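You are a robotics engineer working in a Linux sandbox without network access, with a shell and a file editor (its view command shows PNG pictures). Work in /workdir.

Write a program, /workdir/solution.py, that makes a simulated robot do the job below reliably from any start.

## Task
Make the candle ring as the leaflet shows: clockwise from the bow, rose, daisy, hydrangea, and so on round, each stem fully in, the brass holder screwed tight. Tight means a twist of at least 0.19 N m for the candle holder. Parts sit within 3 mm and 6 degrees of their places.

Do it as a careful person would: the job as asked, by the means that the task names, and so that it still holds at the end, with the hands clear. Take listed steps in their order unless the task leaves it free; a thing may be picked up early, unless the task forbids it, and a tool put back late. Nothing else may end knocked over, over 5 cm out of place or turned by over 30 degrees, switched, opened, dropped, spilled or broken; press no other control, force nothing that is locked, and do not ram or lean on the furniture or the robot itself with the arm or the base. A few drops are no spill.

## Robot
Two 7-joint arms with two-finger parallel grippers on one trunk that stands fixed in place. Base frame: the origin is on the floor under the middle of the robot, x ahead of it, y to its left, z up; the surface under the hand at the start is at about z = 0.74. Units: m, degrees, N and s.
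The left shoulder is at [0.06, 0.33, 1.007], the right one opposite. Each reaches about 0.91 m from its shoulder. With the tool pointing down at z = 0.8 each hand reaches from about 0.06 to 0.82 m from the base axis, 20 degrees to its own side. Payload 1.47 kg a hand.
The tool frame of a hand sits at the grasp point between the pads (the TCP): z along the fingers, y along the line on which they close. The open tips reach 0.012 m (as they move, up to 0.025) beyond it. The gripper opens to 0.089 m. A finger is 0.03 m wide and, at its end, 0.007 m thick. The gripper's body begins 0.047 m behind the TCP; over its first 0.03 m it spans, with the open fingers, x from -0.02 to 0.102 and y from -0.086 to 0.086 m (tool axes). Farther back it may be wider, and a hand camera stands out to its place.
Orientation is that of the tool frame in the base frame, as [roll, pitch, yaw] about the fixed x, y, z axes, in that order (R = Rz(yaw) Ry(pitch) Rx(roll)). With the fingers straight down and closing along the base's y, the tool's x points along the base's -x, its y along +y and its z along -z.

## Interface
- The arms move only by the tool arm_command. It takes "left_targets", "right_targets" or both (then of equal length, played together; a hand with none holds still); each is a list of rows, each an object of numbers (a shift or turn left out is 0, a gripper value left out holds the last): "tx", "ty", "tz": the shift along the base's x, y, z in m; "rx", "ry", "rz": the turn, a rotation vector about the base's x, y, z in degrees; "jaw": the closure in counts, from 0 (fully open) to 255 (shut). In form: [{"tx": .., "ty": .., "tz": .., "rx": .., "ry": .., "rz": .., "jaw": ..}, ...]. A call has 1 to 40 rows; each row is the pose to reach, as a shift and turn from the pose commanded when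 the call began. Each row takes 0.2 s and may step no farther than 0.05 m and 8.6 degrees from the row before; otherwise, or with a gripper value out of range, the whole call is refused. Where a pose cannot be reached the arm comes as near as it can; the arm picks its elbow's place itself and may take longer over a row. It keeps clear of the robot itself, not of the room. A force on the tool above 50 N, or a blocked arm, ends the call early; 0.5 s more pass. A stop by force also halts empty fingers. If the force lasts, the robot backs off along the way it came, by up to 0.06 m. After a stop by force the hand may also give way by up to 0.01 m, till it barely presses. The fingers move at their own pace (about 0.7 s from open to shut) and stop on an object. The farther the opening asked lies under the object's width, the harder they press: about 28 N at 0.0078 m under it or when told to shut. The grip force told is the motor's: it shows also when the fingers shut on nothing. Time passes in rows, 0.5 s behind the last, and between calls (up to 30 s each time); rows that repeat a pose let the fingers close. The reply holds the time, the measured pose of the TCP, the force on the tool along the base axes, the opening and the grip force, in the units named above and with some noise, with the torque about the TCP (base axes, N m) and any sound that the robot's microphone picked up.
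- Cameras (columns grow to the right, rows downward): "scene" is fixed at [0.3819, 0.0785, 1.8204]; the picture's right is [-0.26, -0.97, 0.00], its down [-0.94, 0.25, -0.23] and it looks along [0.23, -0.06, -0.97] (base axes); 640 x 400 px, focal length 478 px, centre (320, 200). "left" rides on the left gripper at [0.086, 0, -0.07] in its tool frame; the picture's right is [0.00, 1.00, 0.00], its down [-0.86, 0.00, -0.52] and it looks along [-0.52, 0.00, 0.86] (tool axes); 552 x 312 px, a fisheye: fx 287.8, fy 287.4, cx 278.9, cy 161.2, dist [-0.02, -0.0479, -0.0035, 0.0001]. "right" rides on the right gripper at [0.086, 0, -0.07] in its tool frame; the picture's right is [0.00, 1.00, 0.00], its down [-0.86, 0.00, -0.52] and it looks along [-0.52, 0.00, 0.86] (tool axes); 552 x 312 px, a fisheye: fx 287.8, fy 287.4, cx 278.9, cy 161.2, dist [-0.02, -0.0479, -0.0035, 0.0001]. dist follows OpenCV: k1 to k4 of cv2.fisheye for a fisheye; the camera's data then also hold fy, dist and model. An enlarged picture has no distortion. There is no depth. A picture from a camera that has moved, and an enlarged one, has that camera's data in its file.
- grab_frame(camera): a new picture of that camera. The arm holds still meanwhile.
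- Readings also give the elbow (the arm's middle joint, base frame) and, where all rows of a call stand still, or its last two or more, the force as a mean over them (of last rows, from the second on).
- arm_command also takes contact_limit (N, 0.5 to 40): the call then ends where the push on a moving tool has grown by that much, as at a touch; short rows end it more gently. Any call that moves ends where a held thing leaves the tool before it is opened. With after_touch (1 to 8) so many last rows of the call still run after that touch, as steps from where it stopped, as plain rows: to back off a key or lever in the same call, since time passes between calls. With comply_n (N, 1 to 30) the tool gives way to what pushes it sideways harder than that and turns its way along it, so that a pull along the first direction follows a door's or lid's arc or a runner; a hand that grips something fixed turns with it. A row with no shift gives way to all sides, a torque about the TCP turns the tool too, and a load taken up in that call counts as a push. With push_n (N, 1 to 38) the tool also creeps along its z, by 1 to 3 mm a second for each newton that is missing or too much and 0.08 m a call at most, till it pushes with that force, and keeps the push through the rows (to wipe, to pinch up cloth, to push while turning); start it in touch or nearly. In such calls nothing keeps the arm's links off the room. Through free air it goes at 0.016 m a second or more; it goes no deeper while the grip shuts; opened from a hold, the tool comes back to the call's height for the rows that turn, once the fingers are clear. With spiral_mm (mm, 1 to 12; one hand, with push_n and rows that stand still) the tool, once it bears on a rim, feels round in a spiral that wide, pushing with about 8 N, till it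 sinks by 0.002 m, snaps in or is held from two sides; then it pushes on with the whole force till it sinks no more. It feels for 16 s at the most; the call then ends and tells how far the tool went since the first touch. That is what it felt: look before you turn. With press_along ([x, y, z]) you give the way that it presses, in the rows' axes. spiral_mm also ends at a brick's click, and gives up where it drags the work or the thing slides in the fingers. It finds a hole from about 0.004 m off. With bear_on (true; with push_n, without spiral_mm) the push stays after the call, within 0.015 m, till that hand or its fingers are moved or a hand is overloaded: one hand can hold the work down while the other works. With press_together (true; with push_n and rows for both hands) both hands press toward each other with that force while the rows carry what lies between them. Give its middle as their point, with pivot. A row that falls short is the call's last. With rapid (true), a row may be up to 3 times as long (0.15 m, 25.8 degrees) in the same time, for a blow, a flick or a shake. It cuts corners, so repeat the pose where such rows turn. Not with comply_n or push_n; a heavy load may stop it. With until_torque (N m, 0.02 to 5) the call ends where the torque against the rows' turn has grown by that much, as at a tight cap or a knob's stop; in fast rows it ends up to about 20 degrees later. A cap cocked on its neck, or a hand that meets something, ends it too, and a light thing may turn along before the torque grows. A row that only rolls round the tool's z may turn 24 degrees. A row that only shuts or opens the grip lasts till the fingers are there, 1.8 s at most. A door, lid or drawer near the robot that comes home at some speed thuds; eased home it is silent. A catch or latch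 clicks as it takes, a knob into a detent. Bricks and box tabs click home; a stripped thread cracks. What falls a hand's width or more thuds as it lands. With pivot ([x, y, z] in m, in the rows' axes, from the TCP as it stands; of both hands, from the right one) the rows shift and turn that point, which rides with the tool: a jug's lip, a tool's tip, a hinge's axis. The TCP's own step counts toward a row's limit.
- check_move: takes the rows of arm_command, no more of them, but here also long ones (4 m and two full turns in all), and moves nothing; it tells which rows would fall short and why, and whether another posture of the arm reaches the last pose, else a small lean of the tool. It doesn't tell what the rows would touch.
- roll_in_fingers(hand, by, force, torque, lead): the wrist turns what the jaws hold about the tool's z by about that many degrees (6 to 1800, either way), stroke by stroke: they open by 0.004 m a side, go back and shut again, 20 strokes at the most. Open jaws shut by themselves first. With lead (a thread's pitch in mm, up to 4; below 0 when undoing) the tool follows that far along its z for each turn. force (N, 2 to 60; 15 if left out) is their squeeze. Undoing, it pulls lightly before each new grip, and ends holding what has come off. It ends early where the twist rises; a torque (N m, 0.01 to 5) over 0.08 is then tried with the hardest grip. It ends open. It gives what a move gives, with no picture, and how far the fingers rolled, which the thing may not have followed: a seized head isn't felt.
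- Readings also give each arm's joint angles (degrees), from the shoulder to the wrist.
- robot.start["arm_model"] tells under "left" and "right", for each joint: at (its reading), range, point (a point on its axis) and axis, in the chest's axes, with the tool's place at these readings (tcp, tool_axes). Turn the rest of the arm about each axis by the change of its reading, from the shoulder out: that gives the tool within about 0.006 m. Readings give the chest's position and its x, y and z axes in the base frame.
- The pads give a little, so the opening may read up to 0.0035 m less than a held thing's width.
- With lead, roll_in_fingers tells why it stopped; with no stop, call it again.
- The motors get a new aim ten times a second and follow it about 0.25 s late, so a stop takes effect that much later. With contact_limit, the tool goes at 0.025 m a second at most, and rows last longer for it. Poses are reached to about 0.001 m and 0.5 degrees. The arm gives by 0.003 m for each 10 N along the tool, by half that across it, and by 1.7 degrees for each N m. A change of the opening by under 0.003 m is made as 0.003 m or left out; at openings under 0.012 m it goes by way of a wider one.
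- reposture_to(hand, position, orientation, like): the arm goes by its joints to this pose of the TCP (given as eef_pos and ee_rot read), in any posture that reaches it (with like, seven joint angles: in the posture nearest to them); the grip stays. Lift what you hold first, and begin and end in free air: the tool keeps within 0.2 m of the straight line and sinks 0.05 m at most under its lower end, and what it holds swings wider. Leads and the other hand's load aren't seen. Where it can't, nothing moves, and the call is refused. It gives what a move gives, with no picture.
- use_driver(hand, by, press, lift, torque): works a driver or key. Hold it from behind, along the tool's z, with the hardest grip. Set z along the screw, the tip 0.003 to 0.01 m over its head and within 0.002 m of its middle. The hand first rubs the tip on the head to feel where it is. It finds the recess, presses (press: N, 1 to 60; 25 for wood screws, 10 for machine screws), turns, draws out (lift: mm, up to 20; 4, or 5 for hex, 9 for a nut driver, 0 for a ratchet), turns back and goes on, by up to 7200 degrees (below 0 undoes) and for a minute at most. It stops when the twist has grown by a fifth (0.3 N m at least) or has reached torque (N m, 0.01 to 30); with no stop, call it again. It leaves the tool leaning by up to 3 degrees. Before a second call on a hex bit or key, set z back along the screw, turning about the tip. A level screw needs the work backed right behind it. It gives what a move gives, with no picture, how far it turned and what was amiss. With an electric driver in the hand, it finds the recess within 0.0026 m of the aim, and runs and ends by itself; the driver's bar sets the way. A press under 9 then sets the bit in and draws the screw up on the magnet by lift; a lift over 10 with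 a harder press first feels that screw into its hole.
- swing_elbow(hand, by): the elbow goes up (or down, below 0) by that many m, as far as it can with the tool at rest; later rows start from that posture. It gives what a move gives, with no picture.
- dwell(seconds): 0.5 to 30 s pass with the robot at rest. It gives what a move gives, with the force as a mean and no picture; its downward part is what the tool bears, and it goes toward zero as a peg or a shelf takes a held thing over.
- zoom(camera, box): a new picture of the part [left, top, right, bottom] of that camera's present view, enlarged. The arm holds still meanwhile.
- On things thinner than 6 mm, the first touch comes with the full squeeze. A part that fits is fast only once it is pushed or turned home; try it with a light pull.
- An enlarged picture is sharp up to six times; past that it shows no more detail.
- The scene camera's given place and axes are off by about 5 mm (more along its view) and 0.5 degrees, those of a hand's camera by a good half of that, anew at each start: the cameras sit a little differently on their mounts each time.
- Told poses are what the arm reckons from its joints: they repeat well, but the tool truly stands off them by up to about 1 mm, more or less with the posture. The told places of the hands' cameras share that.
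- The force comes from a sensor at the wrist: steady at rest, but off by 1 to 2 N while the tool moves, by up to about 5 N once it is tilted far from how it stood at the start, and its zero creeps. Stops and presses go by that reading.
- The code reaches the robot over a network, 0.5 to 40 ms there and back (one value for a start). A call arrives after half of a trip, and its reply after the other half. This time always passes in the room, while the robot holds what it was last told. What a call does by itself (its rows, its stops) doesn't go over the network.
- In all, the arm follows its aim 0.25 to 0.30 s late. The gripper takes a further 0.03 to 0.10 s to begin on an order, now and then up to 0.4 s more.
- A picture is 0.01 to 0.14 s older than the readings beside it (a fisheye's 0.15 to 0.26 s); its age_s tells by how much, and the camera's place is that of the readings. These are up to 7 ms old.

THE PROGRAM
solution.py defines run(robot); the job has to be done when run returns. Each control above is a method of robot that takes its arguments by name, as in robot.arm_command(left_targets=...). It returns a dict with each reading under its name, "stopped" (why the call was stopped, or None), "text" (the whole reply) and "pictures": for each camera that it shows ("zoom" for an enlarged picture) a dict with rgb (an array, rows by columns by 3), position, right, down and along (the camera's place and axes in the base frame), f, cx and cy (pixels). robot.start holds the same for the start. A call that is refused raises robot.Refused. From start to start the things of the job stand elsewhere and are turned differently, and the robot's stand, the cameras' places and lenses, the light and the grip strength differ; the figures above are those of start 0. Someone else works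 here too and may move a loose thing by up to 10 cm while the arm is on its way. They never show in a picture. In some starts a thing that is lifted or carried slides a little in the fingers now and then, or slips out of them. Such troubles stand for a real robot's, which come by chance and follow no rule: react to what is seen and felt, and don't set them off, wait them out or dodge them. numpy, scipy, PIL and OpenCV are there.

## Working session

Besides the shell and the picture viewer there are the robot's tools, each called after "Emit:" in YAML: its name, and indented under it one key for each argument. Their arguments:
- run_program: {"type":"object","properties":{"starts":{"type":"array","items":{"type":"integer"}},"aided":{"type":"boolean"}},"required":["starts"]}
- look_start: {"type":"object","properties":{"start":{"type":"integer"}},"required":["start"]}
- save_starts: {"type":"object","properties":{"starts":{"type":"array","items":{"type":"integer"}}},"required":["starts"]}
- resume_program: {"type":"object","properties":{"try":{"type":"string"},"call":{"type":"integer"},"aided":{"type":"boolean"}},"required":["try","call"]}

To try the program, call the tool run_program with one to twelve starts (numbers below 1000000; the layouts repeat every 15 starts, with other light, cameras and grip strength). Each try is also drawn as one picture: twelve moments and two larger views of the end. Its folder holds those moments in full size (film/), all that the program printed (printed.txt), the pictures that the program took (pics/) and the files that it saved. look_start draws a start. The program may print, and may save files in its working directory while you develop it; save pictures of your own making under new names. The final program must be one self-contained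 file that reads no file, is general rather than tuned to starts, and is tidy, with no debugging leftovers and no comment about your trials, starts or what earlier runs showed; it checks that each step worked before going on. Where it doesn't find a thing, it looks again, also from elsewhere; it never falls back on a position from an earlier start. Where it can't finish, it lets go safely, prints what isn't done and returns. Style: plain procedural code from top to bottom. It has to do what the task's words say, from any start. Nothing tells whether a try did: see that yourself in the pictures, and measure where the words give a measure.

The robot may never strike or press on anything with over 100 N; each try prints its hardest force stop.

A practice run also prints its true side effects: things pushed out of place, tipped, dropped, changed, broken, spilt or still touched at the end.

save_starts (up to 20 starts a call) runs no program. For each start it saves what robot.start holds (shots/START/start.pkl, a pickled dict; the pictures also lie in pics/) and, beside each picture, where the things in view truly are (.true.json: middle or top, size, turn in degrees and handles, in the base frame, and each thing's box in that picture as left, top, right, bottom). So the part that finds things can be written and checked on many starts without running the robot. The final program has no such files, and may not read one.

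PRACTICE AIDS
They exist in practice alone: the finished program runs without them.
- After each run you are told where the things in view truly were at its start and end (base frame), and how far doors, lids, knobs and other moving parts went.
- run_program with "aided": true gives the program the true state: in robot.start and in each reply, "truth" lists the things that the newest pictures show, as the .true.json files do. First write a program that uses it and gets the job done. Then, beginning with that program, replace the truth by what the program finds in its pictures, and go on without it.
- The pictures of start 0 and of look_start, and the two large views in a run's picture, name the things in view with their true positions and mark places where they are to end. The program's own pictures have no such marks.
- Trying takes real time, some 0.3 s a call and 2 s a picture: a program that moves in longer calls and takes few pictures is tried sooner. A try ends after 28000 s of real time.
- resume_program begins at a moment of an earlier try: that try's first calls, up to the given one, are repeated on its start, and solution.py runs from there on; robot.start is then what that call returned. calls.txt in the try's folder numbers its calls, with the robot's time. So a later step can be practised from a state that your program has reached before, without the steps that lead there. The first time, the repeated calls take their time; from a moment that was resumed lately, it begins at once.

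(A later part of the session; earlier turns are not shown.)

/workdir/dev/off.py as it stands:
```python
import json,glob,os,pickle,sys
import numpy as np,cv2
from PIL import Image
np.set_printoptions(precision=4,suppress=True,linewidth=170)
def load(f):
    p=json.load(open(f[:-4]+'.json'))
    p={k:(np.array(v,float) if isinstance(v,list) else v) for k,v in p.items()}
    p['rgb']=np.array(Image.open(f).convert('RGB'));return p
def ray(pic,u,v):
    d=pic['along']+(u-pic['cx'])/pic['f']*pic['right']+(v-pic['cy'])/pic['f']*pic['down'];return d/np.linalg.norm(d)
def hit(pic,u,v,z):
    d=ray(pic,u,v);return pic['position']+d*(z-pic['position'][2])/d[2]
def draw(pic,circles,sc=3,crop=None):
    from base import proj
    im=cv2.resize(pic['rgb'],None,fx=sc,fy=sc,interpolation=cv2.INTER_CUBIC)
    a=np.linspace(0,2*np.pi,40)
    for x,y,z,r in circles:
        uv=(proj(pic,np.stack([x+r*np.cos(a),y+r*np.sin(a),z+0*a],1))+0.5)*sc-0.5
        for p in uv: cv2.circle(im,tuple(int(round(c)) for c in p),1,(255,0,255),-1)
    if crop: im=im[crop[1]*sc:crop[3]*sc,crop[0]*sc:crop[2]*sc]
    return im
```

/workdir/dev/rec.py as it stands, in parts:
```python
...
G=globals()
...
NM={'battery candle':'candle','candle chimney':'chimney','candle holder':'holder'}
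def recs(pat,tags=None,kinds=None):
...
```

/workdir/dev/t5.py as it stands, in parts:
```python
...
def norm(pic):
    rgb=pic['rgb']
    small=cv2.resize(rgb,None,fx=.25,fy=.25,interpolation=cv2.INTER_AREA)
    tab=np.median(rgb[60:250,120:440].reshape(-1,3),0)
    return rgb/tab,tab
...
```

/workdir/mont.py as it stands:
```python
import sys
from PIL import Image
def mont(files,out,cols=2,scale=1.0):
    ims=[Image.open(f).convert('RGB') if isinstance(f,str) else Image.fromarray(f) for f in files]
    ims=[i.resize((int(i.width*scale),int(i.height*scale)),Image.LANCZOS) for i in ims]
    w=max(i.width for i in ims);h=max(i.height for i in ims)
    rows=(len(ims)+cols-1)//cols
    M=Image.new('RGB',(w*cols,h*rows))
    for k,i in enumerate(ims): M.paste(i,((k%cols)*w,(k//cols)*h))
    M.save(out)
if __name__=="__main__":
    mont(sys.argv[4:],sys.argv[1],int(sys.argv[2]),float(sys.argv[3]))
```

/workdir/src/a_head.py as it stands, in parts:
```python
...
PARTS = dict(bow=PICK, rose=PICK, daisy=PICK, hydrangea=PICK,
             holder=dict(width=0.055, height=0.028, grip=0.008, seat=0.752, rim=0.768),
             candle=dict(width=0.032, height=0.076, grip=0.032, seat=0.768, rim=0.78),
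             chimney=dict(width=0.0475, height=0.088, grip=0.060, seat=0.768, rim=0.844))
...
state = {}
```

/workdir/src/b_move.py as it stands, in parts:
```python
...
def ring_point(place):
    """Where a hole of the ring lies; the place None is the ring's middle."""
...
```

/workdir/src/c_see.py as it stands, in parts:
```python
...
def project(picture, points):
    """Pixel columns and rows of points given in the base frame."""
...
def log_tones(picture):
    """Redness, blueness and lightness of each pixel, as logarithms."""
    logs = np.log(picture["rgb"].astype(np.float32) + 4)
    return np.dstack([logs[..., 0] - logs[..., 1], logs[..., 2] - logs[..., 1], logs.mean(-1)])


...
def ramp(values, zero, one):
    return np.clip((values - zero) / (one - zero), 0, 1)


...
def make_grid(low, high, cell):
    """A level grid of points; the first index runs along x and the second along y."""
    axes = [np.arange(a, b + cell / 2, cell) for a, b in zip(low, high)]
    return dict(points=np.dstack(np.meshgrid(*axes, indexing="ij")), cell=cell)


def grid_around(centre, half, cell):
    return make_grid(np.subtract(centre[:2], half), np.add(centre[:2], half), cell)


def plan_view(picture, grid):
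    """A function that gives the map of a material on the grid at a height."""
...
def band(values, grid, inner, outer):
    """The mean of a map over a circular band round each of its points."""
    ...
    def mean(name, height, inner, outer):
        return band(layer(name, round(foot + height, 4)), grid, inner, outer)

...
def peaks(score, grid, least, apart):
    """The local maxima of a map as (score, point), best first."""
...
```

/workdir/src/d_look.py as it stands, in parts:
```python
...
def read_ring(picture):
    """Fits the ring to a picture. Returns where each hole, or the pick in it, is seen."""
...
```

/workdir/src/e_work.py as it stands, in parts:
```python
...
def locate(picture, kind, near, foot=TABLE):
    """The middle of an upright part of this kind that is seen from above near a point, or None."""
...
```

Emit:
run_program:
  starts: [35,36]
  aided: true

```text
start 35: the program ran to its end; ended at 237 s after 208 calls; force stops 0; side effects: none; picture: runs/018_start35/film.png
truly, at the start (base frame, m): moss ring base middle [0.693, 0.077, 0.756], turned -93.0 degrees; daisy pick middle [0.617, 0.34, 0.763], turned 90.0 degrees; rose pick middle [0.44, 0.249, 0.763], turned -22.0 degrees; hydrangea pick middle [0.52, 0.179, 0.763], turned -90.0 degrees; bow pick middle [0.549, 0.356, 0.763], turned 91.0 degrees; rose pick middle [0.669, 0.5, 0.763], turned -66.0 degrees; daisy pick middle [0.815, 0.345, 0.763], turned 150.0 degrees; hydrangea pick middle [0.732, 0.305, 0.764], turned -92.0 degrees; rose pick middle [0.411, -0.046, 0.763], turned -135.0 degrees; hydrangea pick middle [0.496, -0.038, 0.763], turned 6.0 degrees; daisy pick middle [0.581, -0.345, 0.763], turned 37.0 degrees; daisy pick middle [0.533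, -0.101, 0.763], turned -78.0 degrees; hydrangea pick middle [0.603, -0.124, 0.763], turned 10.0 degrees; rose pick middle [0.535, -0.229, 0.763], turned 107.0 degrees; battery candle middle [0.576, 0.282, 0.778], turned 54.0 degrees; candle chimney middle [0.454, -0.177, 0.784], turned 19.0 degrees
truly, at the end (base frame, m): moss ring base middle [0.693, 0.077, 0.756], turned -93.0 degrees; daisy pick middle [0.593, 0.335, 0.756], turned 101.0 degrees; rose pick middle [0.478, 0.241, 0.764], turned 179.0 degrees; hydrangea pick middle [0.554, 0.176, 0.762], turned -98.0 degrees; bow pick middle [0.547, 0.357, 0.763], turned 89.0 degrees; rose pick middle [0.669, 0.501, 0.763], turned -66.0 degrees; daisy pick middle [0.815, 0.345, 0.763], turned 150.0 degrees; hydrangea pick middle [0.732, 0.306, 0.764], turned -92.0 degrees; rose pick middle [0.394, -0.058, 0.756], turned -53.0 degrees; hydrangea pick middle [0.555, -0.018, 0.763], turned -146.0 degrees; daisy pick middle [0.581, -0.345, 0.763], turned 37.0 degrees; daisy pick middle [0.498, -0.115, 0.764], turned -60.0 degrees; hydrangea pick middle [0.561, -0.139, 0.765], turned -144.0 degrees; rose pick middle [0.562, -0.219, 0.756], turned 109.0 degrees; battery candle middle [0.576, 0.282, 0.778], turned 54.0 degrees; candle chimney middle [0.454, -0.177, 0.784], turned 19.0 degrees
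[(0, 0, np.float64(0.0), 0), (2, 2, np.float64(-1.0), 90), (4, 4, np.float64(-0.3), 143), (6, 7, np.float64(0.1), 134), (9, 9, np.float64(-1.4), 90), (-2, 2, np.float64(-0.9), 180), (-4, 4, np.float64(-0.8), 117), (-6, 6, np.float64(-0.7), 134), (0, 0, np.float64(-0.3), 0), (3, 3, np.float64(-0.6), 90), (-3, 3, np.float64(-0.9), 0), (0, 0, np.float64(-0.6), 0)]
cpu 12 fitted 0

start 36: the program ran to its end; ended at 183 s after 154 calls; force stops 0; side effects: none; picture: runs/018_start36/film.png
truly, at the start (base frame, m): moss ring base middle [0.666, 0.021, 0.756], turned -84.0 degrees; daisy pick middle [0.609, 0.367, 0.763], turned -178.0 degrees; rose pick middle [0.481, 0.107, 0.763], turned -102.0 degrees; hydrangea pick middle [0.556, 0.366, 0.763], turned 92.0 degrees; bow pick middle [0.842, 0.368, 0.763], turned 49.0 degrees; rose pick middle [0.595, 0.293, 0.763], turned 56.0 degrees; daisy pick middle [0.54, 0.223, 0.763], turned -77.0 degrees; hydrangea pick middle [0.495, 0.392, 0.763], turned 30.0 degrees; rose pick middle [0.428, -0.052, 0.763], turned 44.0 degrees; hydrangea pick middle [0.546, -0.23, 0.763], turned 85.0 degrees; daisy pick middle [0.491, 0.049, 0.763], turned 156.0 degrees; daisy pick middle [0.778, -0.368, 0.763], turned 143.0 degrees; hydrangea pick middle [0.438, -0.263, 0.763], turned -89.0 degrees; rose pick middle [0.485, -0.172, 0.763], turned -56.0 degrees; battery candle middle [0.604, 0.214, 0.778], turned -123.0 degrees; candle chimney middle [0.583, -0.311, 0.784], turned -111.0 degrees
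truly, at the end (base frame, m): moss ring base middle [0.666, 0.021, 0.756], turned -84.0 degrees; daisy pick middle [0.612, 0.349, 0.752], turned -117.0 degrees; rose pick middle [0.448, 0.124, 0.764], turned -130.0 degrees; hydrangea pick middle [0.58, 0.36, 0.755], turned 82.0 degrees; bow pick middle [0.842, 0.368, 0.763], turned 49.0 degrees; rose pick middle [0.615, 0.275, 0.756], turned 63.0 degrees; daisy pick middle [0.505, 0.23, 0.764], turned -121.0 degrees; hydrangea pick middle [0.495, 0.392, 0.763], turned 30.0 degrees; rose pick middle [0.428, -0.052, 0.763], turned 44.0 degrees; hydrangea pick middle [0.548, -0.231, 0.763], turned 86.0 degrees; daisy pick middle [0.469, 0.059, 0.756], turned -115.0 degrees; daisy pick middle [0.778, -0.368, 0.763], turned 143.0 degrees; hydrangea pick middle [0.439, -0.265, 0.763], turned -92.0 degrees; rose pick middle [0.485, -0.172, 0.763], turned -56.0 degrees; battery candle middle [0.604, 0.214, 0.778], turned -123.0 degrees; candle chimney middle [0.583, -0.311, 0.784], turned -111.0 degrees
[(0, 1, np.float64(-0.5), 0), (2, 2, np.float64(-0.4), 0), (4, 4, np.float64(-0.3), 90), (6, 6, np.float64(-0.6), 134), (9, 9, np.float64(-1.3), 134), (-2, 2, np.float64(-0.2), 90), (-4, 4, np.float64(0.1), 90)]
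cpu 10 fitted 0
```

```bash
cd /workdir
cat > dev/t20.py <<'E'
import sys,time; sys.path.insert(0,'dev')
from rec import *
from scipy.optimize import minimize
STALK=[("moss",((0.0004,0.0029),(0.018,0.0029))),("moss",((0.018,0.0075),(0.024,0.011),(0.0275,0.0085)))]
HEAD=((0.027,0.011),(0.034,0.015),(0.042,0.0145),(0.047,0.008))
SHAPES=dict(bow=STALK+[("gold",HEAD)],rose=STALK+[("red",HEAD)],daisy=STALK+[("daisy",HEAD)],hydrangea=STALK+[("blue",((0.023,0.011),(0.029,0.015),(0.037,0.0145),(0.046,0.007)))],
  candle=[("gold",((0.06,0.002),(0.065,0.004),(0.075,0.001))),("bright",((0,0.015),(0.058,0.015)))],chimney=[("pink",((0,0.0237),(0.088,0.0237)))])
MID=dict(bow=.036,rose=.036,daisy=.036,hydrangea=.036,candle=.032,chimney=.044)
_m=materials
def materials(p):
    m=_m(p); m['daisy']=np.maximum(m['petal'],m['gold'])
    m['bright']=m['wax']*ramp(m['light']-cv2.blur(m['light'],(151,151)),-0.02,0.06)
    return m
G['materials']=materials
def direction(lean,az):
    lean,az=np.radians([lean,az]); return np.array([np.sin(lean)*np.cos(az),np.sin(lean)*np.sin(az),np.cos(lean)])
CIRC=np.exp(2j*np.pi*np.arange(16)/16)
def overlap(kind,views,middle,axis):
    first=np.cross(axis,[0.6,0.8,0.01]); first/=np.linalg.norm(first); second=np.cross(axis,first)
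    circle=np.outer(CIRC.real,first)+np.outer(CIRC.imag,second)
    total=area=0
    for pic,gains in views:
        label=np.zeros(gains[0].shape,np.uint8)
        pieces=list(enumerate(SHAPES[kind]))
        pieces.sort(key=lambda p:p[1][1][0][0]*np.sign(axis@(pic['position']-middle)))
        for i,(_,prof) in pieces:
            pts=np.vstack([middle+(s-MID[kind])*axis+r*circle for s,r in prof])
            cv2.fillConvexPoly(label,cv2.convexHull(np.int32((project(pic,pts)-0.5)*8)),i+1,shift=4)
        for i,g in enumerate(gains):
            m=label==i+1; w=0.5 if i==len(gains)-1 else 1
            total+=w*g[m].sum(); area+=w*m.sum()
    return total,total/max(area,1)
def read_pose(kind,pics,near):
    views=[]
    for p in pics:
        m=materials(p); views.append((p,[cv2.resize(2*m[n].astype(np.float32)-1,None,fx=.5,fy=.5,interpolation=cv2.INTER_AREA) for n,_ in SHAPES[kind]]))
    grid=grid_around(near,0.05,0.002); L=[plan_view(p,grid) for p in pics]; name=SHAPES[kind][-1][0]
    best=(-1,None)
    for z in (0.757,0.767,0.777,0.79):
        s=np.mean([band(l(name,z),grid,0,PARTS[kind]['width']/2) for l in L],0)*ramp(np.linalg.norm(grid['points']-near,axis=-1),0.05,0.02)
        f=peaks(s,grid,0.1,0.05)
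        if f and f[0][0]>best[0]: best=(f[0][0],np.array([*f[0][1],z]))
    if best[1] is None: return None
    mid=best[1]
    dirs=[direction(0,0),direction(180,0)]+[direction(l,a) for l in (64,90,115,140) for a in range(0,360,15)]
    def cost(v): return -overlap(kind,views,v[:3],v[3:]/np.linalg.norm(v[3:]))[0]
    fits=[]
    for _ in range(2):
        for d in sorted(dirs,key=lambda d:cost(np.r_[mid,d]))[:2]:
            v=np.r_[mid,d]
            fits.append(minimize(cost,v,method='Nelder-Mead',options=dict(initial_simplex=np.vstack([v,v+np.diag([.004]*3+[.25]*3)]),maxfev=300)))
        v=min(fits,key=lambda f:f.fun).x; mid=v[:3]
    ax=v[3:]/np.linalg.norm(v[3:])
    return mid,ax,overlap(kind,views,mid,ax)[1]
if __name__=='__main__':
    R=list(recs('017_*',('fallen',)))
    for i in range(0,len(R),3):
        t=R[i]['target']; k=NM.get(t['name'],t['name'].split()[0]); t0=time.time()
        r=read_pose(k,[x['pic'] for x in R[i+int(sys.argv[1]):i+3]],np.array(t['centre'][:2]))
        if r is None: print(k,'none'); continue
        mid,ax,q=r; c=mid+(PARTS[k]['height']/2-MID[k])*ax
        print(R[i]['run'][-2:],R[i]['n'],k[:5],t['tilt'],'%.1f'%np.degrees(np.arccos(ax[2])),np.round((c-t['centre'])*1000,1),'q %.2f'%q,'%.1fs'%(time.time()-t0))
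E
python3 dev/t20.py 1
```

```text
44 51 rose 90 83.2 [-0.1  0.8  1.5] q 0.78 1.2s
44 54 daisy 180 178.9 [ 1.2 -0.2  0.9] q 0.89 1.4s
44 57 chimn 90 149.6 [-69.5   2.2 -54.1] q -0.11 0.7s
44 60 daisy 64 61.8 [0.2 0.4 1.2] q 0.60 1.2s
44 63 hydra 90 77.1 [-0.1 -0.6  1.5] q 0.65 1.2s
44 66 candl 90 87.6 [-3.1  0.3  5.3] q 0.70 0.9s
45 53 hydra 90 76.3 [0.3 0.2 1.3] q 0.63 1.2s
45 56 chimn 90 148.8 [-80.6   9.2 -68.3] q -0.16 0.7s
45 59 rose 180 176.2 [-0.3  0.4 -1. ] q 0.85 1.5s
45 62 daisy 90 86.3 [-1.   0.3  0.8] q 0.76 1.2s
45 65 bow 180 178.4 [-0.1  0.  -0.2] q 0.78 1.3s
45 68 hydra 68 61.0 [-1.7  0.2  1.4] q 0.81 1.2s
46 52 hydra 180 179.8 [-0.6 -0.   0.8] q 0.73 1.4s
46 55 daisy 180 178.9 [ 0.  -0.4  1.9] q 0.86 1.3s
46 58 daisy 90 84.4 [-0.3  0.4  1.5] q 0.73 1.2s
46 61 rose 113 111.3 [-1.7 -1.   0.8] q 0.82 1.2s
46 64 hydra 180 179.6 [-0.6 -0.1  0.6] q 0.71 1.4s
46 67 chimn 90 152.2 [-56.9 -21.2 -43.8] q -0.13 0.7s
46 70 rose 180 177.0 [ 0.1 -0.3 -0. ] q 0.83 1.4s
46 73 bow 64 26.0 [ 3.9 -0.4 -8.1] q 0.83 1.1s
48 55 hydra 90 80.6 [ 0.6 -0.3  0.8] q 0.70 1.2s
48 58 daisy 90 85.6 [-0.6 -0.6  0.3] q 0.73 2.4s
48 61 chimn 90 149.0 [-66.6 -16.  -52. ] q -0.11 1.4s
48 64 hydra 90 82.4 [-0.9 -0.9 -0.5] q 0.64 2.3s
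48 67 bow 90 85.1 [-0.8 -0.3  0. ] q 0.74 2.4s
48 70 rose 180 178.3 [ 0.4  0.6 -1.7] q 0.86 2.7s
48 73 candl 90 91.2 [-3.2  1.6  6.3] q 0.69 1.4s
48 76 rose 90 84.6 [-0.3 -0.  -0.1] q 0.78 1.3s
```

```bash
cd /workdir && cat > dev/t21.py <<'E'
from t20 import *
R=list(recs('017_*',('fallen',))); ims=[]
for i in range(0,len(R),3):
    t=R[i]['target']; k=NM.get(t['name'],t['name'].split()[0])
    if (R[i]['run'][-2:],R[i]['n']) not in (('44',51),('44',63),('44',57),('44',66),('46',73),('44',60)): continue
    r=read_pose(k,[x['pic'] for x in R[i+1:i+3]],np.array(t['centre'][:2]))
    for x in R[i+1:i+3]:
        p=x['pic']; m=materials(p); im=np.uint8(255*np.dstack([m[SHAPES[k][-1][0]],m[SHAPES[k][0][0]],p['rgb'].mean(-1)/255])).copy()
        mid,axis,q=r
        first=np.cross(axis,[0.6,0.8,0.01]); first/=np.linalg.norm(first); second=np.cross(axis,first); circle=np.outer(CIRC.real,first)+np.outer(CIRC.imag,second)
        for _,prof in SHAPES[k]:
            pts=np.vstack([mid+(s-MID[k])*axis+r_*circle for s,r_ in prof]); cv2.polylines(im,[cv2.convexHull(np.int32(project(p,pts)))],True,(255,255,255),1)
        ims.append(im[96:456,96:456])
        if k in('chimney','candle'):
            T=log_tones(p)-p['table']; print(k,[np.round(T[276+a,276+b],2) for a,b in((0,0),(-30,30),(-40,-40),(-60,0),(-200,200))])
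mont(ims,'pics/a.png',6,0.62)
E
python3 dev/t21.py
```

```text
chimney [array([0.15, 0.16, 0.06], dtype=float32), array([ 0.21,  0.16, -0.21], dtype=float32), array([0.11, 0.15, 0.14], dtype=float32), array([ 0.21,  0.16, -0.21], dtype=float32), array([0.  , 0.  , 0.13], dtype=float32)]
chimney [array([0.14, 0.15, 0.06], dtype=float32), array([0.12, 0.15, 0.15], dtype=float32), array([ 0.17,  0.15, -0.16], dtype=float32), array([ 0.17,  0.16, -0.07], dtype=float32), array([-0.03,  0.12, -0.74], dtype=float32)]
candle [array([-0.01,  0.01,  0.31], dtype=float32), array([ 0.02, -0.04,  0.1 ], dtype=float32), array([0.  , 0.01, 0.25], dtype=float32), array([ 0.02, -0.05, -0.03], dtype=float32), array([ 0.  , -0.  ,  0.19], dtype=float32)]
candle [array([-0.  ,  0.  ,  0.23], dtype=float32), array([-0.  ,  0.01,  0.23], dtype=float32), array([ 0.02, -0.02, -0.63], dtype=float32), array([ 0.02, -0.02,  0.09], dtype=float32), array([-0.01,  0.  ,  0.13], dtype=float32)]
```

View /workdir/pics/a.png

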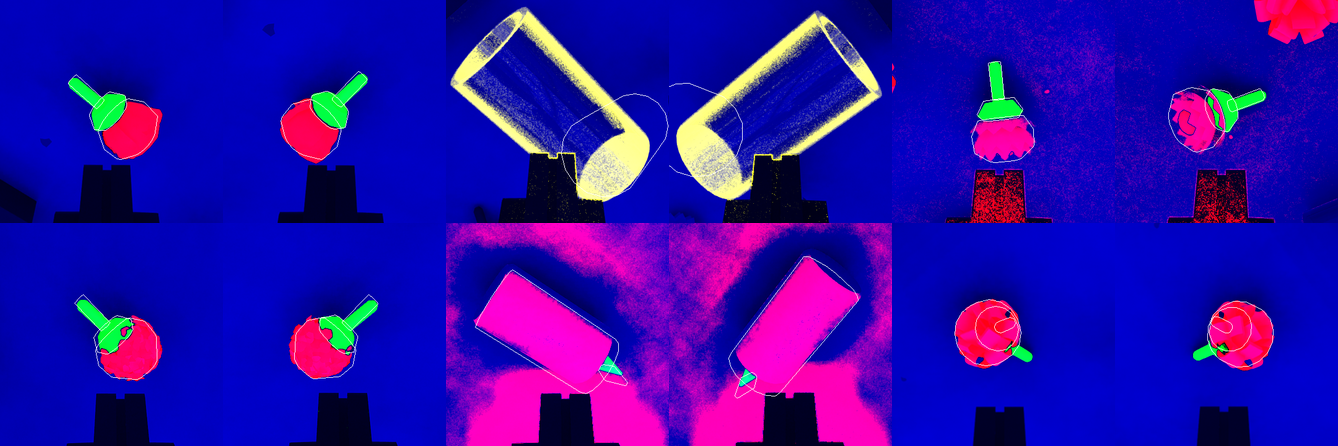

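```bash
cd /workdir && cat > dev/t20.py <<'E'
import sys,time; sys.path.insert(0,'dev')
from rec import *
from scipy.optimize import minimize
STEM=((0.0004,0.0029),(0.018,0.0029)); CALYX=((0.018,0.0075),(0.024,0.011),(0.0275,0.0085))
HEAD=((0.026,0.011),(0.033,0.0145),(0.041,0.0145),(0.047,0.008))
W=float(os.environ.get('W',4)); C=float(os.environ.get('C',.5)); HW=float(os.environ.get('HW',.5))
def pick(c): return [(STEM,dict(moss=1),W),(CALYX,{'moss':1,c:C},1),(HEAD,{c:1,'moss':C},HW)]
SHAPES=dict(bow=pick('gold'),rose=pick('red'),daisy=pick('daisy'),hydrangea=pick('blue'),
  candle=[(((0.06,0.002),(0.065,0.004),(0.075,0.001)),dict(gold=1),3),(((0,0.0155),(0.058,0.0155)),dict(bright=1),1)],chimney=[(((0,0.0237),(0.088,0.0237)),dict(glass=1),1)])
MID=dict(bow=.036,rose=.036,daisy=.036,hydrangea=.036,candle=.032,chimney=.044)
_m=materials
def materials(p):
    m=_m(p); m['daisy']=np.maximum(m['petal'],m['gold'])*ramp(m['light'],-1.2,-.9)
    m['bright']=m['wax']*ramp(m['light']-cv2.blur(m['light'],(151,151)),-0.02,0.06)
    red, blue, light = np.moveaxis(log_tones(p) - p["table"], -1, 0)
    m['glass']=ramp(red,.03,.08)*ramp(red,.45,.3)*ramp(abs(blue-.1),.15,.11)
    return m
G['materials']=materials
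def direction(lean,az):
    lean,az=np.radians([lean,az]); return np.array([np.sin(lean)*np.cos(az),np.sin(lean)*np.sin(az),np.cos(lean)])
CIRC=np.exp(2j*np.pi*np.arange(16)/16)
def overlap(kind,views,middle,axis):
    first=np.cross(axis,[0.6,0.8,0.01]); first/=np.linalg.norm(first); second=np.cross(axis,first)
    circle=np.outer(CIRC.real,first)+np.outer(CIRC.imag,second)
    total=area=0
    for pic,gains in views:
        label=np.zeros(gains[0].shape,np.uint8)
        pieces=list(enumerate(SHAPES[kind]))
        pieces.sort(key=lambda p:p[1][0][0][0]*np.sign(axis@(pic['position']-middle)))
        for i,(prof,_,_) in pieces:
            pts=np.vstack([middle+(s-MID[kind])*axis+r*circle for s,r in prof])
            cv2.fillConvexPoly(label,cv2.convexHull(np.int32((project(pic,pts)-0.5)*8)),i+1,shift=4)
        for i,g in enumerate(gains):
            m=label==i+1; w=SHAPES[kind][i][2]
            total+=w*g[m].sum(); area+=w*m.sum()
    return total,total/max(area,1)
def read_pose(kind,pics,near):
    views=[]
    for p in pics:
        m=materials(p); views.append((p,[cv2.resize((2*np.max([m[n]*s for n,s in mix.items()],0)-1).astype(np.float32),None,fx=.5,fy=.5,interpolation=cv2.INTER_AREA) for _,mix,_ in SHAPES[kind]]))
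    grid=grid_around(near,0.05,0.002); L=[plan_view(p,grid) for p in pics]; name=list(SHAPES[kind][-1][1])[0]
    best=(-1,None)
    for z in (0.757,0.767,0.777,0.79):
        s=np.mean([band(l(name,z),grid,0,PARTS[kind]['width']/2) for l in L],0)*ramp(np.linalg.norm(grid['points']-near,axis=-1),0.05,0.02)
        f=peaks(s,grid,0.1,0.05)
        if f and f[0][0]>best[0]: best=(f[0][0],np.array([*f[0][1],z]))
    if best[1] is None: return None
    mid=best[1]
    dirs=[direction(0,0),direction(180,0)]+[direction(l,a) for l in (64,90,115,140) for a in range(0,360,12)]
    def cost(v): return -overlap(kind,views,v[:3],v[3:]/np.linalg.norm(v[3:]))[0]
    fits=[]
    for _ in range(2):
        for d in sorted(dirs,key=lambda d:cost(np.r_[mid,d]))[:2]:
            v=np.r_[mid,d]
            fits.append(minimize(cost,v,method='Nelder-Mead',options=dict(initial_simplex=np.vstack([v,v+np.diag([.004]*3+[.25]*3)]),maxfev=300)))
        v=min(fits,key=lambda f:f.fun).x; mid=v[:3]
    ax=v[3:]/np.linalg.norm(v[3:])
    return mid,ax,overlap(kind,views,mid,ax)[1]
if __name__=='__main__':
    R=list(recs('017_*',('fallen',))); o=[]
    for i in range(0,len(R),3):
        t=R[i]['target']; k=NM.get(t['name'],t['name'].split()[0]); t0=time.time()
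        r=read_pose(k,[x['pic'] for x in R[i+int(sys.argv[1]):i+3]],np.array(t['centre'][:2]))
        if r is None: print(k,'none'); continue
        mid,ax,q=r; c=mid+(PARTS[k]['height']/2-MID[k])*ax
        o.append('%s%d:%+.0f/%.1f/%.2f'%(k[:2],t['tilt'],np.degrees(np.arccos(ax[2]))-t['tilt'],np.linalg.norm(c-t['centre'])*1000,q))
    print(' '.join(sorted(o)))
E
(W=4 C=.5 python3 dev/t20.py 1 > /tmp/o1 & W=8 C=.8 HW=.3 python3 dev/t20.py 1 > /tmp/o2; wait); cat /tmp/o1 /tmp/o2
```

```text
bo180:-2/1.4/0.87 bo64:-3/2.3/0.73 bo90:+6/3.4/0.80 ca90:+2/7.9/0.64 ca90:+5/9.2/0.63 ch90:+0/1.5/0.90 ch90:+2/0.8/0.86 ch90:-1/1.9/0.92 ch90:-2/0.7/0.88 da180:-0/0.9/0.88 da180:-1/1.5/0.90 da64:+1/1.3/0.70 da90:-0/2.1/0.80 da90:-1/2.1/0.78 da90:-2/1.6/0.79 hy180:-1/0.8/0.81 hy180:-1/0.9/0.80 hy68:-2/1.0/0.76 hy90:-1/0.3/0.77 hy90:-3/1.7/0.75 hy90:-4/1.4/0.73 hy90:-4/1.8/0.75 ro113:-2/2.9/0.87 ro180:-1/2.0/0.89 ro180:-4/1.4/0.86 ro180:-4/3.4/0.88 ro90:-2/1.2/0.84 ro90:-3/2.1/0.83
bo180:-63/53.7/0.89 bo64:+4/3.0/0.71 bo90:-5/3.1/0.84 ca90:+2/7.9/0.64 ca90:+5/9.2/0.63 ch90:+0/1.5/0.90 ch90:+2/0.8/0.86 ch90:-1/1.9/0.92 ch90:-2/0.7/0.88 da180:-11/5.5/0.85 da180:-5/1.7/0.89 da64:+2/2.4/0.76 da90:+2/2.5/0.82 da90:-1/2.0/0.84 da90:-2/3.7/0.84 hy180:-10/3.3/0.82 hy180:-6/3.0/0.82 hy68:+3/2.6/0.81 hy90:+6/4.5/0.84 hy90:-2/1.3/0.85 hy90:-2/2.5/0.85 hy90:-3/2.1/0.83 ro113:-3/5.1/0.87 ro180:-13/5.9/0.83 ro180:-17/6.7/0.80 ro180:-20/9.2/0.78 ro90:+3/2.7/0.87 ro90:-1/2.4/0.87
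```

```bash
cd /workdir && (W=3 C=.5 python3 dev/t20.py 0 > /tmp/o1 & W=3 C=.3 HW=.3 python3 dev/t20.py 0 > /tmp/o2; wait); cat /tmp/o1 /tmp/o2; cat dev/t8.py | head -40; cat dev/truth.py | head -30
```

```text
bo180:-2/0.9/0.85 bo64:-1/2.3/0.71 bo90:-3/2.0/0.77 ca90:+48/11.8/0.63 ca90:+5/7.7/0.61 ch90:+0/1.3/0.86 ch90:+2/0.8/0.81 ch90:-0/1.7/0.88 ch90:-1/0.6/0.84 da180:-1/0.7/0.89 da180:-1/1.3/0.90 da64:+1/1.6/0.67 da90:-2/1.2/0.74 da90:-2/1.8/0.73 da90:-3/2.6/0.77 hy180:-1/0.6/0.78 hy180:-1/0.9/0.80 hy68:-2/1.0/0.73 hy90:-1/1.0/0.73 hy90:-3/0.9/0.74 hy90:-3/1.1/0.70 hy90:-5/1.5/0.70 ro113:-1/2.7/0.84 ro180:-2/1.4/0.86 ro180:-2/2.3/0.88 ro180:-2/3.0/0.88 ro90:-1/1.4/0.79 ro90:-2/1.9/0.80
bo180:-2/0.9/0.86 bo64:-2/2.4/0.68 bo90:-4/2.1/0.78 ca90:+48/11.8/0.63 ca90:+5/7.7/0.61 ch90:+0/1.3/0.86 ch90:+2/0.8/0.81 ch90:-0/1.7/0.88 ch90:-1/0.6/0.84 da180:-2/0.8/0.89 da180:-2/1.1/0.91 da64:+0/1.7/0.70 da90:-3/2.2/0.73 da90:-4/1.7/0.75 da90:-4/1.9/0.77 hy180:-1/0.7/0.78 hy180:-1/0.7/0.80 hy68:-3/1.5/0.69 hy90:-3/1.2/0.70 hy90:-4/0.7/0.71 hy90:-4/0.9/0.65 hy90:-5/1.4/0.67 ro113:-1/2.4/0.81 ro180:-1/1.3/0.85 ro180:-1/2.8/0.88 ro180:-2/2.2/0.87 ro90:-0/1.5/0.77 ro90:-2/1.9/0.78
from truth import *
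from t6 import H
import time
exec(''.join(open(f'src/{n}.py').read() for n in ('a_head','b_move','c_see')))
NM={'battery candle':'candle','candle chimney':'chimney'}
if not os.path.exists('dev/fix.pkl'):
    F={}
    for s in range(15,30):
        pics=survey(s)
        for h in (0,1):
            t=table_tone(pics[h::2])
            for p in pics[h::2]: p['table']=t
        grid=make_grid((0.28,-0.66),(1.06,0.66),0.002)
        M=merge_views(pics,grid)
        F[s%15]=(find_leaflet(M['paper'],grid),grid['points'][::5,::5][M['slate'][::5,::5]>0.5])
    pickle.dump(F,open('dev/fix.pkl','wb'))
F=pickle.load(open('dev/fix.pkl','rb'))
def world(l):
    T=[(NM.get(t['name'],t['name'].split()[0]),np.array(t['centre'][:2])) for t in truth(l)]+[('holder',np.array(H[l]))]
    m=[t for t in truth(l) if 'moss' in t['name']][0]
    state.update(leaflet=F[l][0],racks=[p for p in F[l][1] if np.linalg.norm(p-dict(T)['moss'])>.12],things=[dict(kind=k,at=p) for k,p in T if k!='moss'],fitted=[],ring=dict(centre=dict(T)['moss'],angle=np.radians(m['yaw']+270)))
if __name__=='__main__':
  for l in range(15):
    world(l); out=[]; t0=time.time()
    for kind,places in (('holder',[None]),*STEPS,('candle',[None]),('chimney',[None])):
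        places=list(places)
        while places:
            j=choose_job(kind,places)
            out.append(f"{kind[0:2]}{j['place'] if j['place'] is not None else ''}{j['hand'][0].upper()}{j['tilt']}"+(f"(*{j['cost']-.6*j['tilt']:.0f})" if j['cost']-.6*j['tilt']>22 else ''))
            places.remove(j['place']); state['things']=[t for t in state['things'] if t is not j['thing']]; state['fitted'].append((kind,j['place']))
    print(l,' '.join(out),'%.0fs'%(time.time()-t0))
from off import *
def truth(layout):
    T={}
    for f in glob.glob(f'shots/{layout%15}/pics/*.true.json'):
        for t in json.load(open(f))['things']:
            T[(t['name'],tuple(np.round(t['centre'],3)))]=t
    return list(T.values())
def survey(start):
    d=glob.glob(f'runs/01[12]_start{start}')[0]
    return [load(f) for f in sorted(glob.glob(d+'/pics/*.png')) if not os.path.basename(f).startswith('000')]
if __name__=='__main__':
    for t in truth(5): print(t)
    for l in range(15):
        T=truth(l); print(l,len(T),[(t['name'][:3],t['centre'][:2]) for t in T if 'pick' not in t['name'] or 'bow' in t['name']])
    print(open('runs/012_start20/pics/005_left.json').read())
```

```bash
cd /workdir && cat > dev/t22.py <<'E'
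from t20 import *
def hole_likeness(layer,grid):
    light=layer("light",0.758)
    return ramp(band(light,grid,0.005,0.009)-band(light,grid,0,0.003),0,1.2)*ramp(band(layer("slate",0.758),grid,0.006,0.012),0.5,0.9)
ims=[]
for s in (44,45,46,48):
    pics=[r['pic'] for r in recs('017_start%d'%s,('survey',))]
    grid=make_grid((0.26,-0.64),(1.06,0.64),0.002); S=0;Wt=1e-4;I=0
    for p in pics:
        layer=plan_view(p,grid); off=np.linalg.norm(grid["points"]-p["position"][:2],axis=-1)
        w=ramp(band(layer("seen",0.778),grid,0,0.024),0.8,1)*np.cos(np.arctan2(off,p["position"][2]-0.778))**8
        S=S+w*hole_likeness(layer,grid); Wt=Wt+w; I=I+w*layer('light',.758)
    S=S/Wt; f=peaks(S,grid,0.1,0.03); print(s,[(round(float(a),2),tuple(np.int32(b*1000).tolist())) for a,b in f][:20])
    im=np.uint8(np.clip(np.dstack([I/Wt*80+200+S*600,I/Wt*80+200,I/Wt*80+200]),0,255)); ims.append(im[::-1,::-1][60:330])
mont(ims,'pics/a.png',2,1)
E
python3 dev/t22.py
```

```text
44 [(0.59, (724, -211)), (0.59, (724, 198)), (0.57, (668, 254)), (0.56, (725, 367)), (0.55, (724, 310)), (0.54, (668, 310)), (0.51, (724, 253)), (0.47, (668, 366)), (0.46, (669, -157)), (0.42, (668, 198)), (0.42, (724, -156)), (0.4, (724, -267)), (0.37, (670, -211)), (0.33, (668, -267))]
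45 [(0.52, (724, 311)), (0.5, (668, 255)), (0.49, (668, 311)), (0.46, (724, 199)), (0.45, (724, 255)), (0.44, (631, -149)), (0.43, (706, -247)), (0.41, (642, -204)), (0.37, (724, 368)), (0.37, (668, 368)), (0.34, (686, -137)), (0.26, (668, 199)), (0.25, (652, -259))]
46 [(0.5, (717, -107)), (0.45, (717, -163)), (0.41, (718, 304)), (0.38, (718, 361)), (0.31, (774, 360)), (0.31, (773, -107)), (0.3, (774, 416)), (0.3, (717, 248)), (0.26, (718, 417)), (0.26, (717, -219)), (0.25, (773, 248)), (0.24, (774, -163)), (0.21, (774, -219)), (0.18, (774, 304))]
48 [(0.68, (718, 204)), (0.66, (718, -208)), (0.63, (774, -264)), (0.45, (718, -265)), (0.44, (717, 260)), (0.43, (774, -320)), (0.41, (718, 316)), (0.4, (773, 148)), (0.39, (717, 148)), (0.39, (774, 316)), (0.34, (773, 260)), (0.31, (718, -321)), (0.19, (774, -209)), (0.1, (702, -23))]
```

View /workdir/pics/a.png

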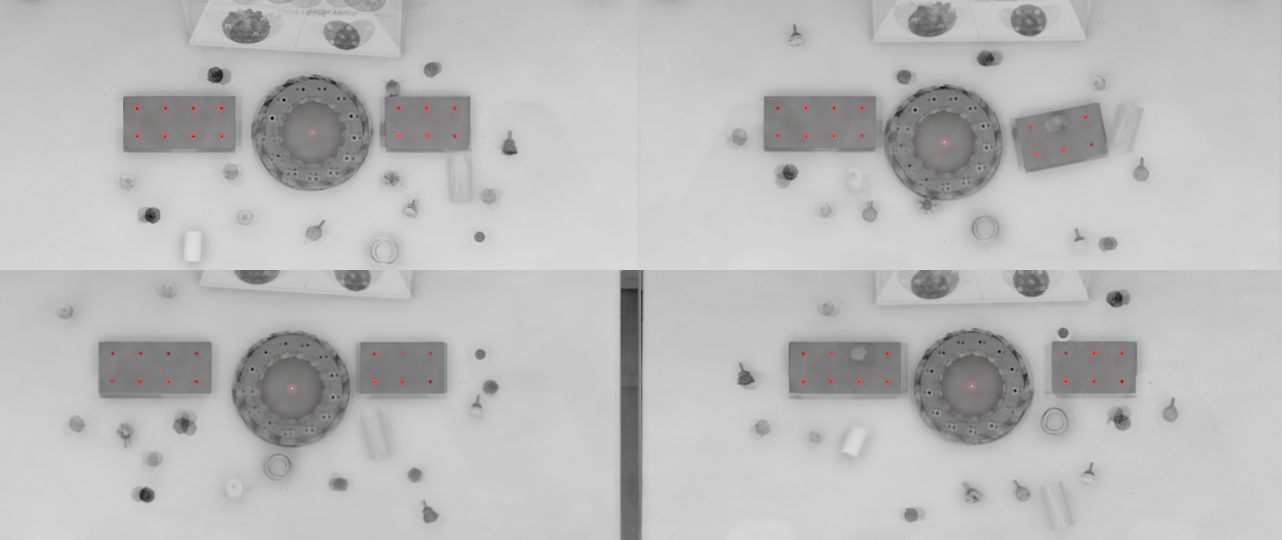

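```bash
cd /workdir && cat runs/01[56]_*/log.txt | grep " score " | awk '{print $4,$5}' | sort -k1,1 -k2,2g | awk '{a[$1]=a[$1] (c[$1]++<7? sprintf(" %.2f",$2):"")} END{for(k in a)print k,c[k],a[k]}'; python3 - <<'E'
import sys; sys.path.insert(0,'dev')
from rec import *
ims=[];o={}
for r in recs('01[56]_*',('after',),('holder','candle','chimney')):
    k=r['job']['kind']; state.update(r['state']); read_ring(r['pic']); c=ring_point(None)
    foot=PARTS[k]['seat']+.004*(k=='holder')
    p=locate(r['pic'],k,c,foot); o.setdefault(k,[]).append(None if p is None else round(np.linalg.norm(p-c)*1000,1))
    if k=='chimney' and r['run'][-2:] in('30','31','32','33','t0') or k=='candle' and r['run'][-2:]=='33':
        g=grid_around(c,.045,.0004); px=project(r['pic'],np.dstack([g['points'],np.full(g['points'].shape[:2],.856)])).astype(np.float32)
        ims.append(cv2.remap(r['pic']['rgb'],px,None,cv2.INTER_CUBIC))
for k,v in o.items(): print(k,[x if x is None else float(x) for x in v])
mont(ims,'pics/a.png',6,1)
E
```

```text
rose 86  0.17 0.59 0.60 0.60 0.61 0.62 0.62
daisy 80  0.00 0.92 0.94 0.95 0.97 0.98 0.99
chimney 20  0.70 0.73 0.73 0.74 0.74 0.74 0.74
hydrangea 80  1.00 1.00 1.00 1.00 1.00 1.00 1.00
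bow 20  0.94 0.99 0.99 0.99 1.00 1.00 1.00
candle 20  0.56 0.58 0.60 0.60 0.60 0.64 0.65
holder 23  -0.63 -0.53 -0.42 0.86 0.96 0.96 0.98
holder [0.2, 0.1, 0.5, 0.3, 0.2, 5.0, 0.1, 0.4, 0.2, 0.2, 0.1, 0.1, 0.1, 0.2, 0.2, 0.1, 0.2, 0.2, 0.2, 0.1]
candle [0.6, 0.6, 1.0, 0.6, 0.4, 0.5, 1.1, 0.1, 0.7, 1.4, 0.4, 0.3, 0.6, 1.0, 0.3, 0.3, 1.1, 0.9, 0.3, 1.0]
chimney [None, None, None, None, None, None, None, None, None, None, None, None, None, None, None, None, None, None, None, None]
```

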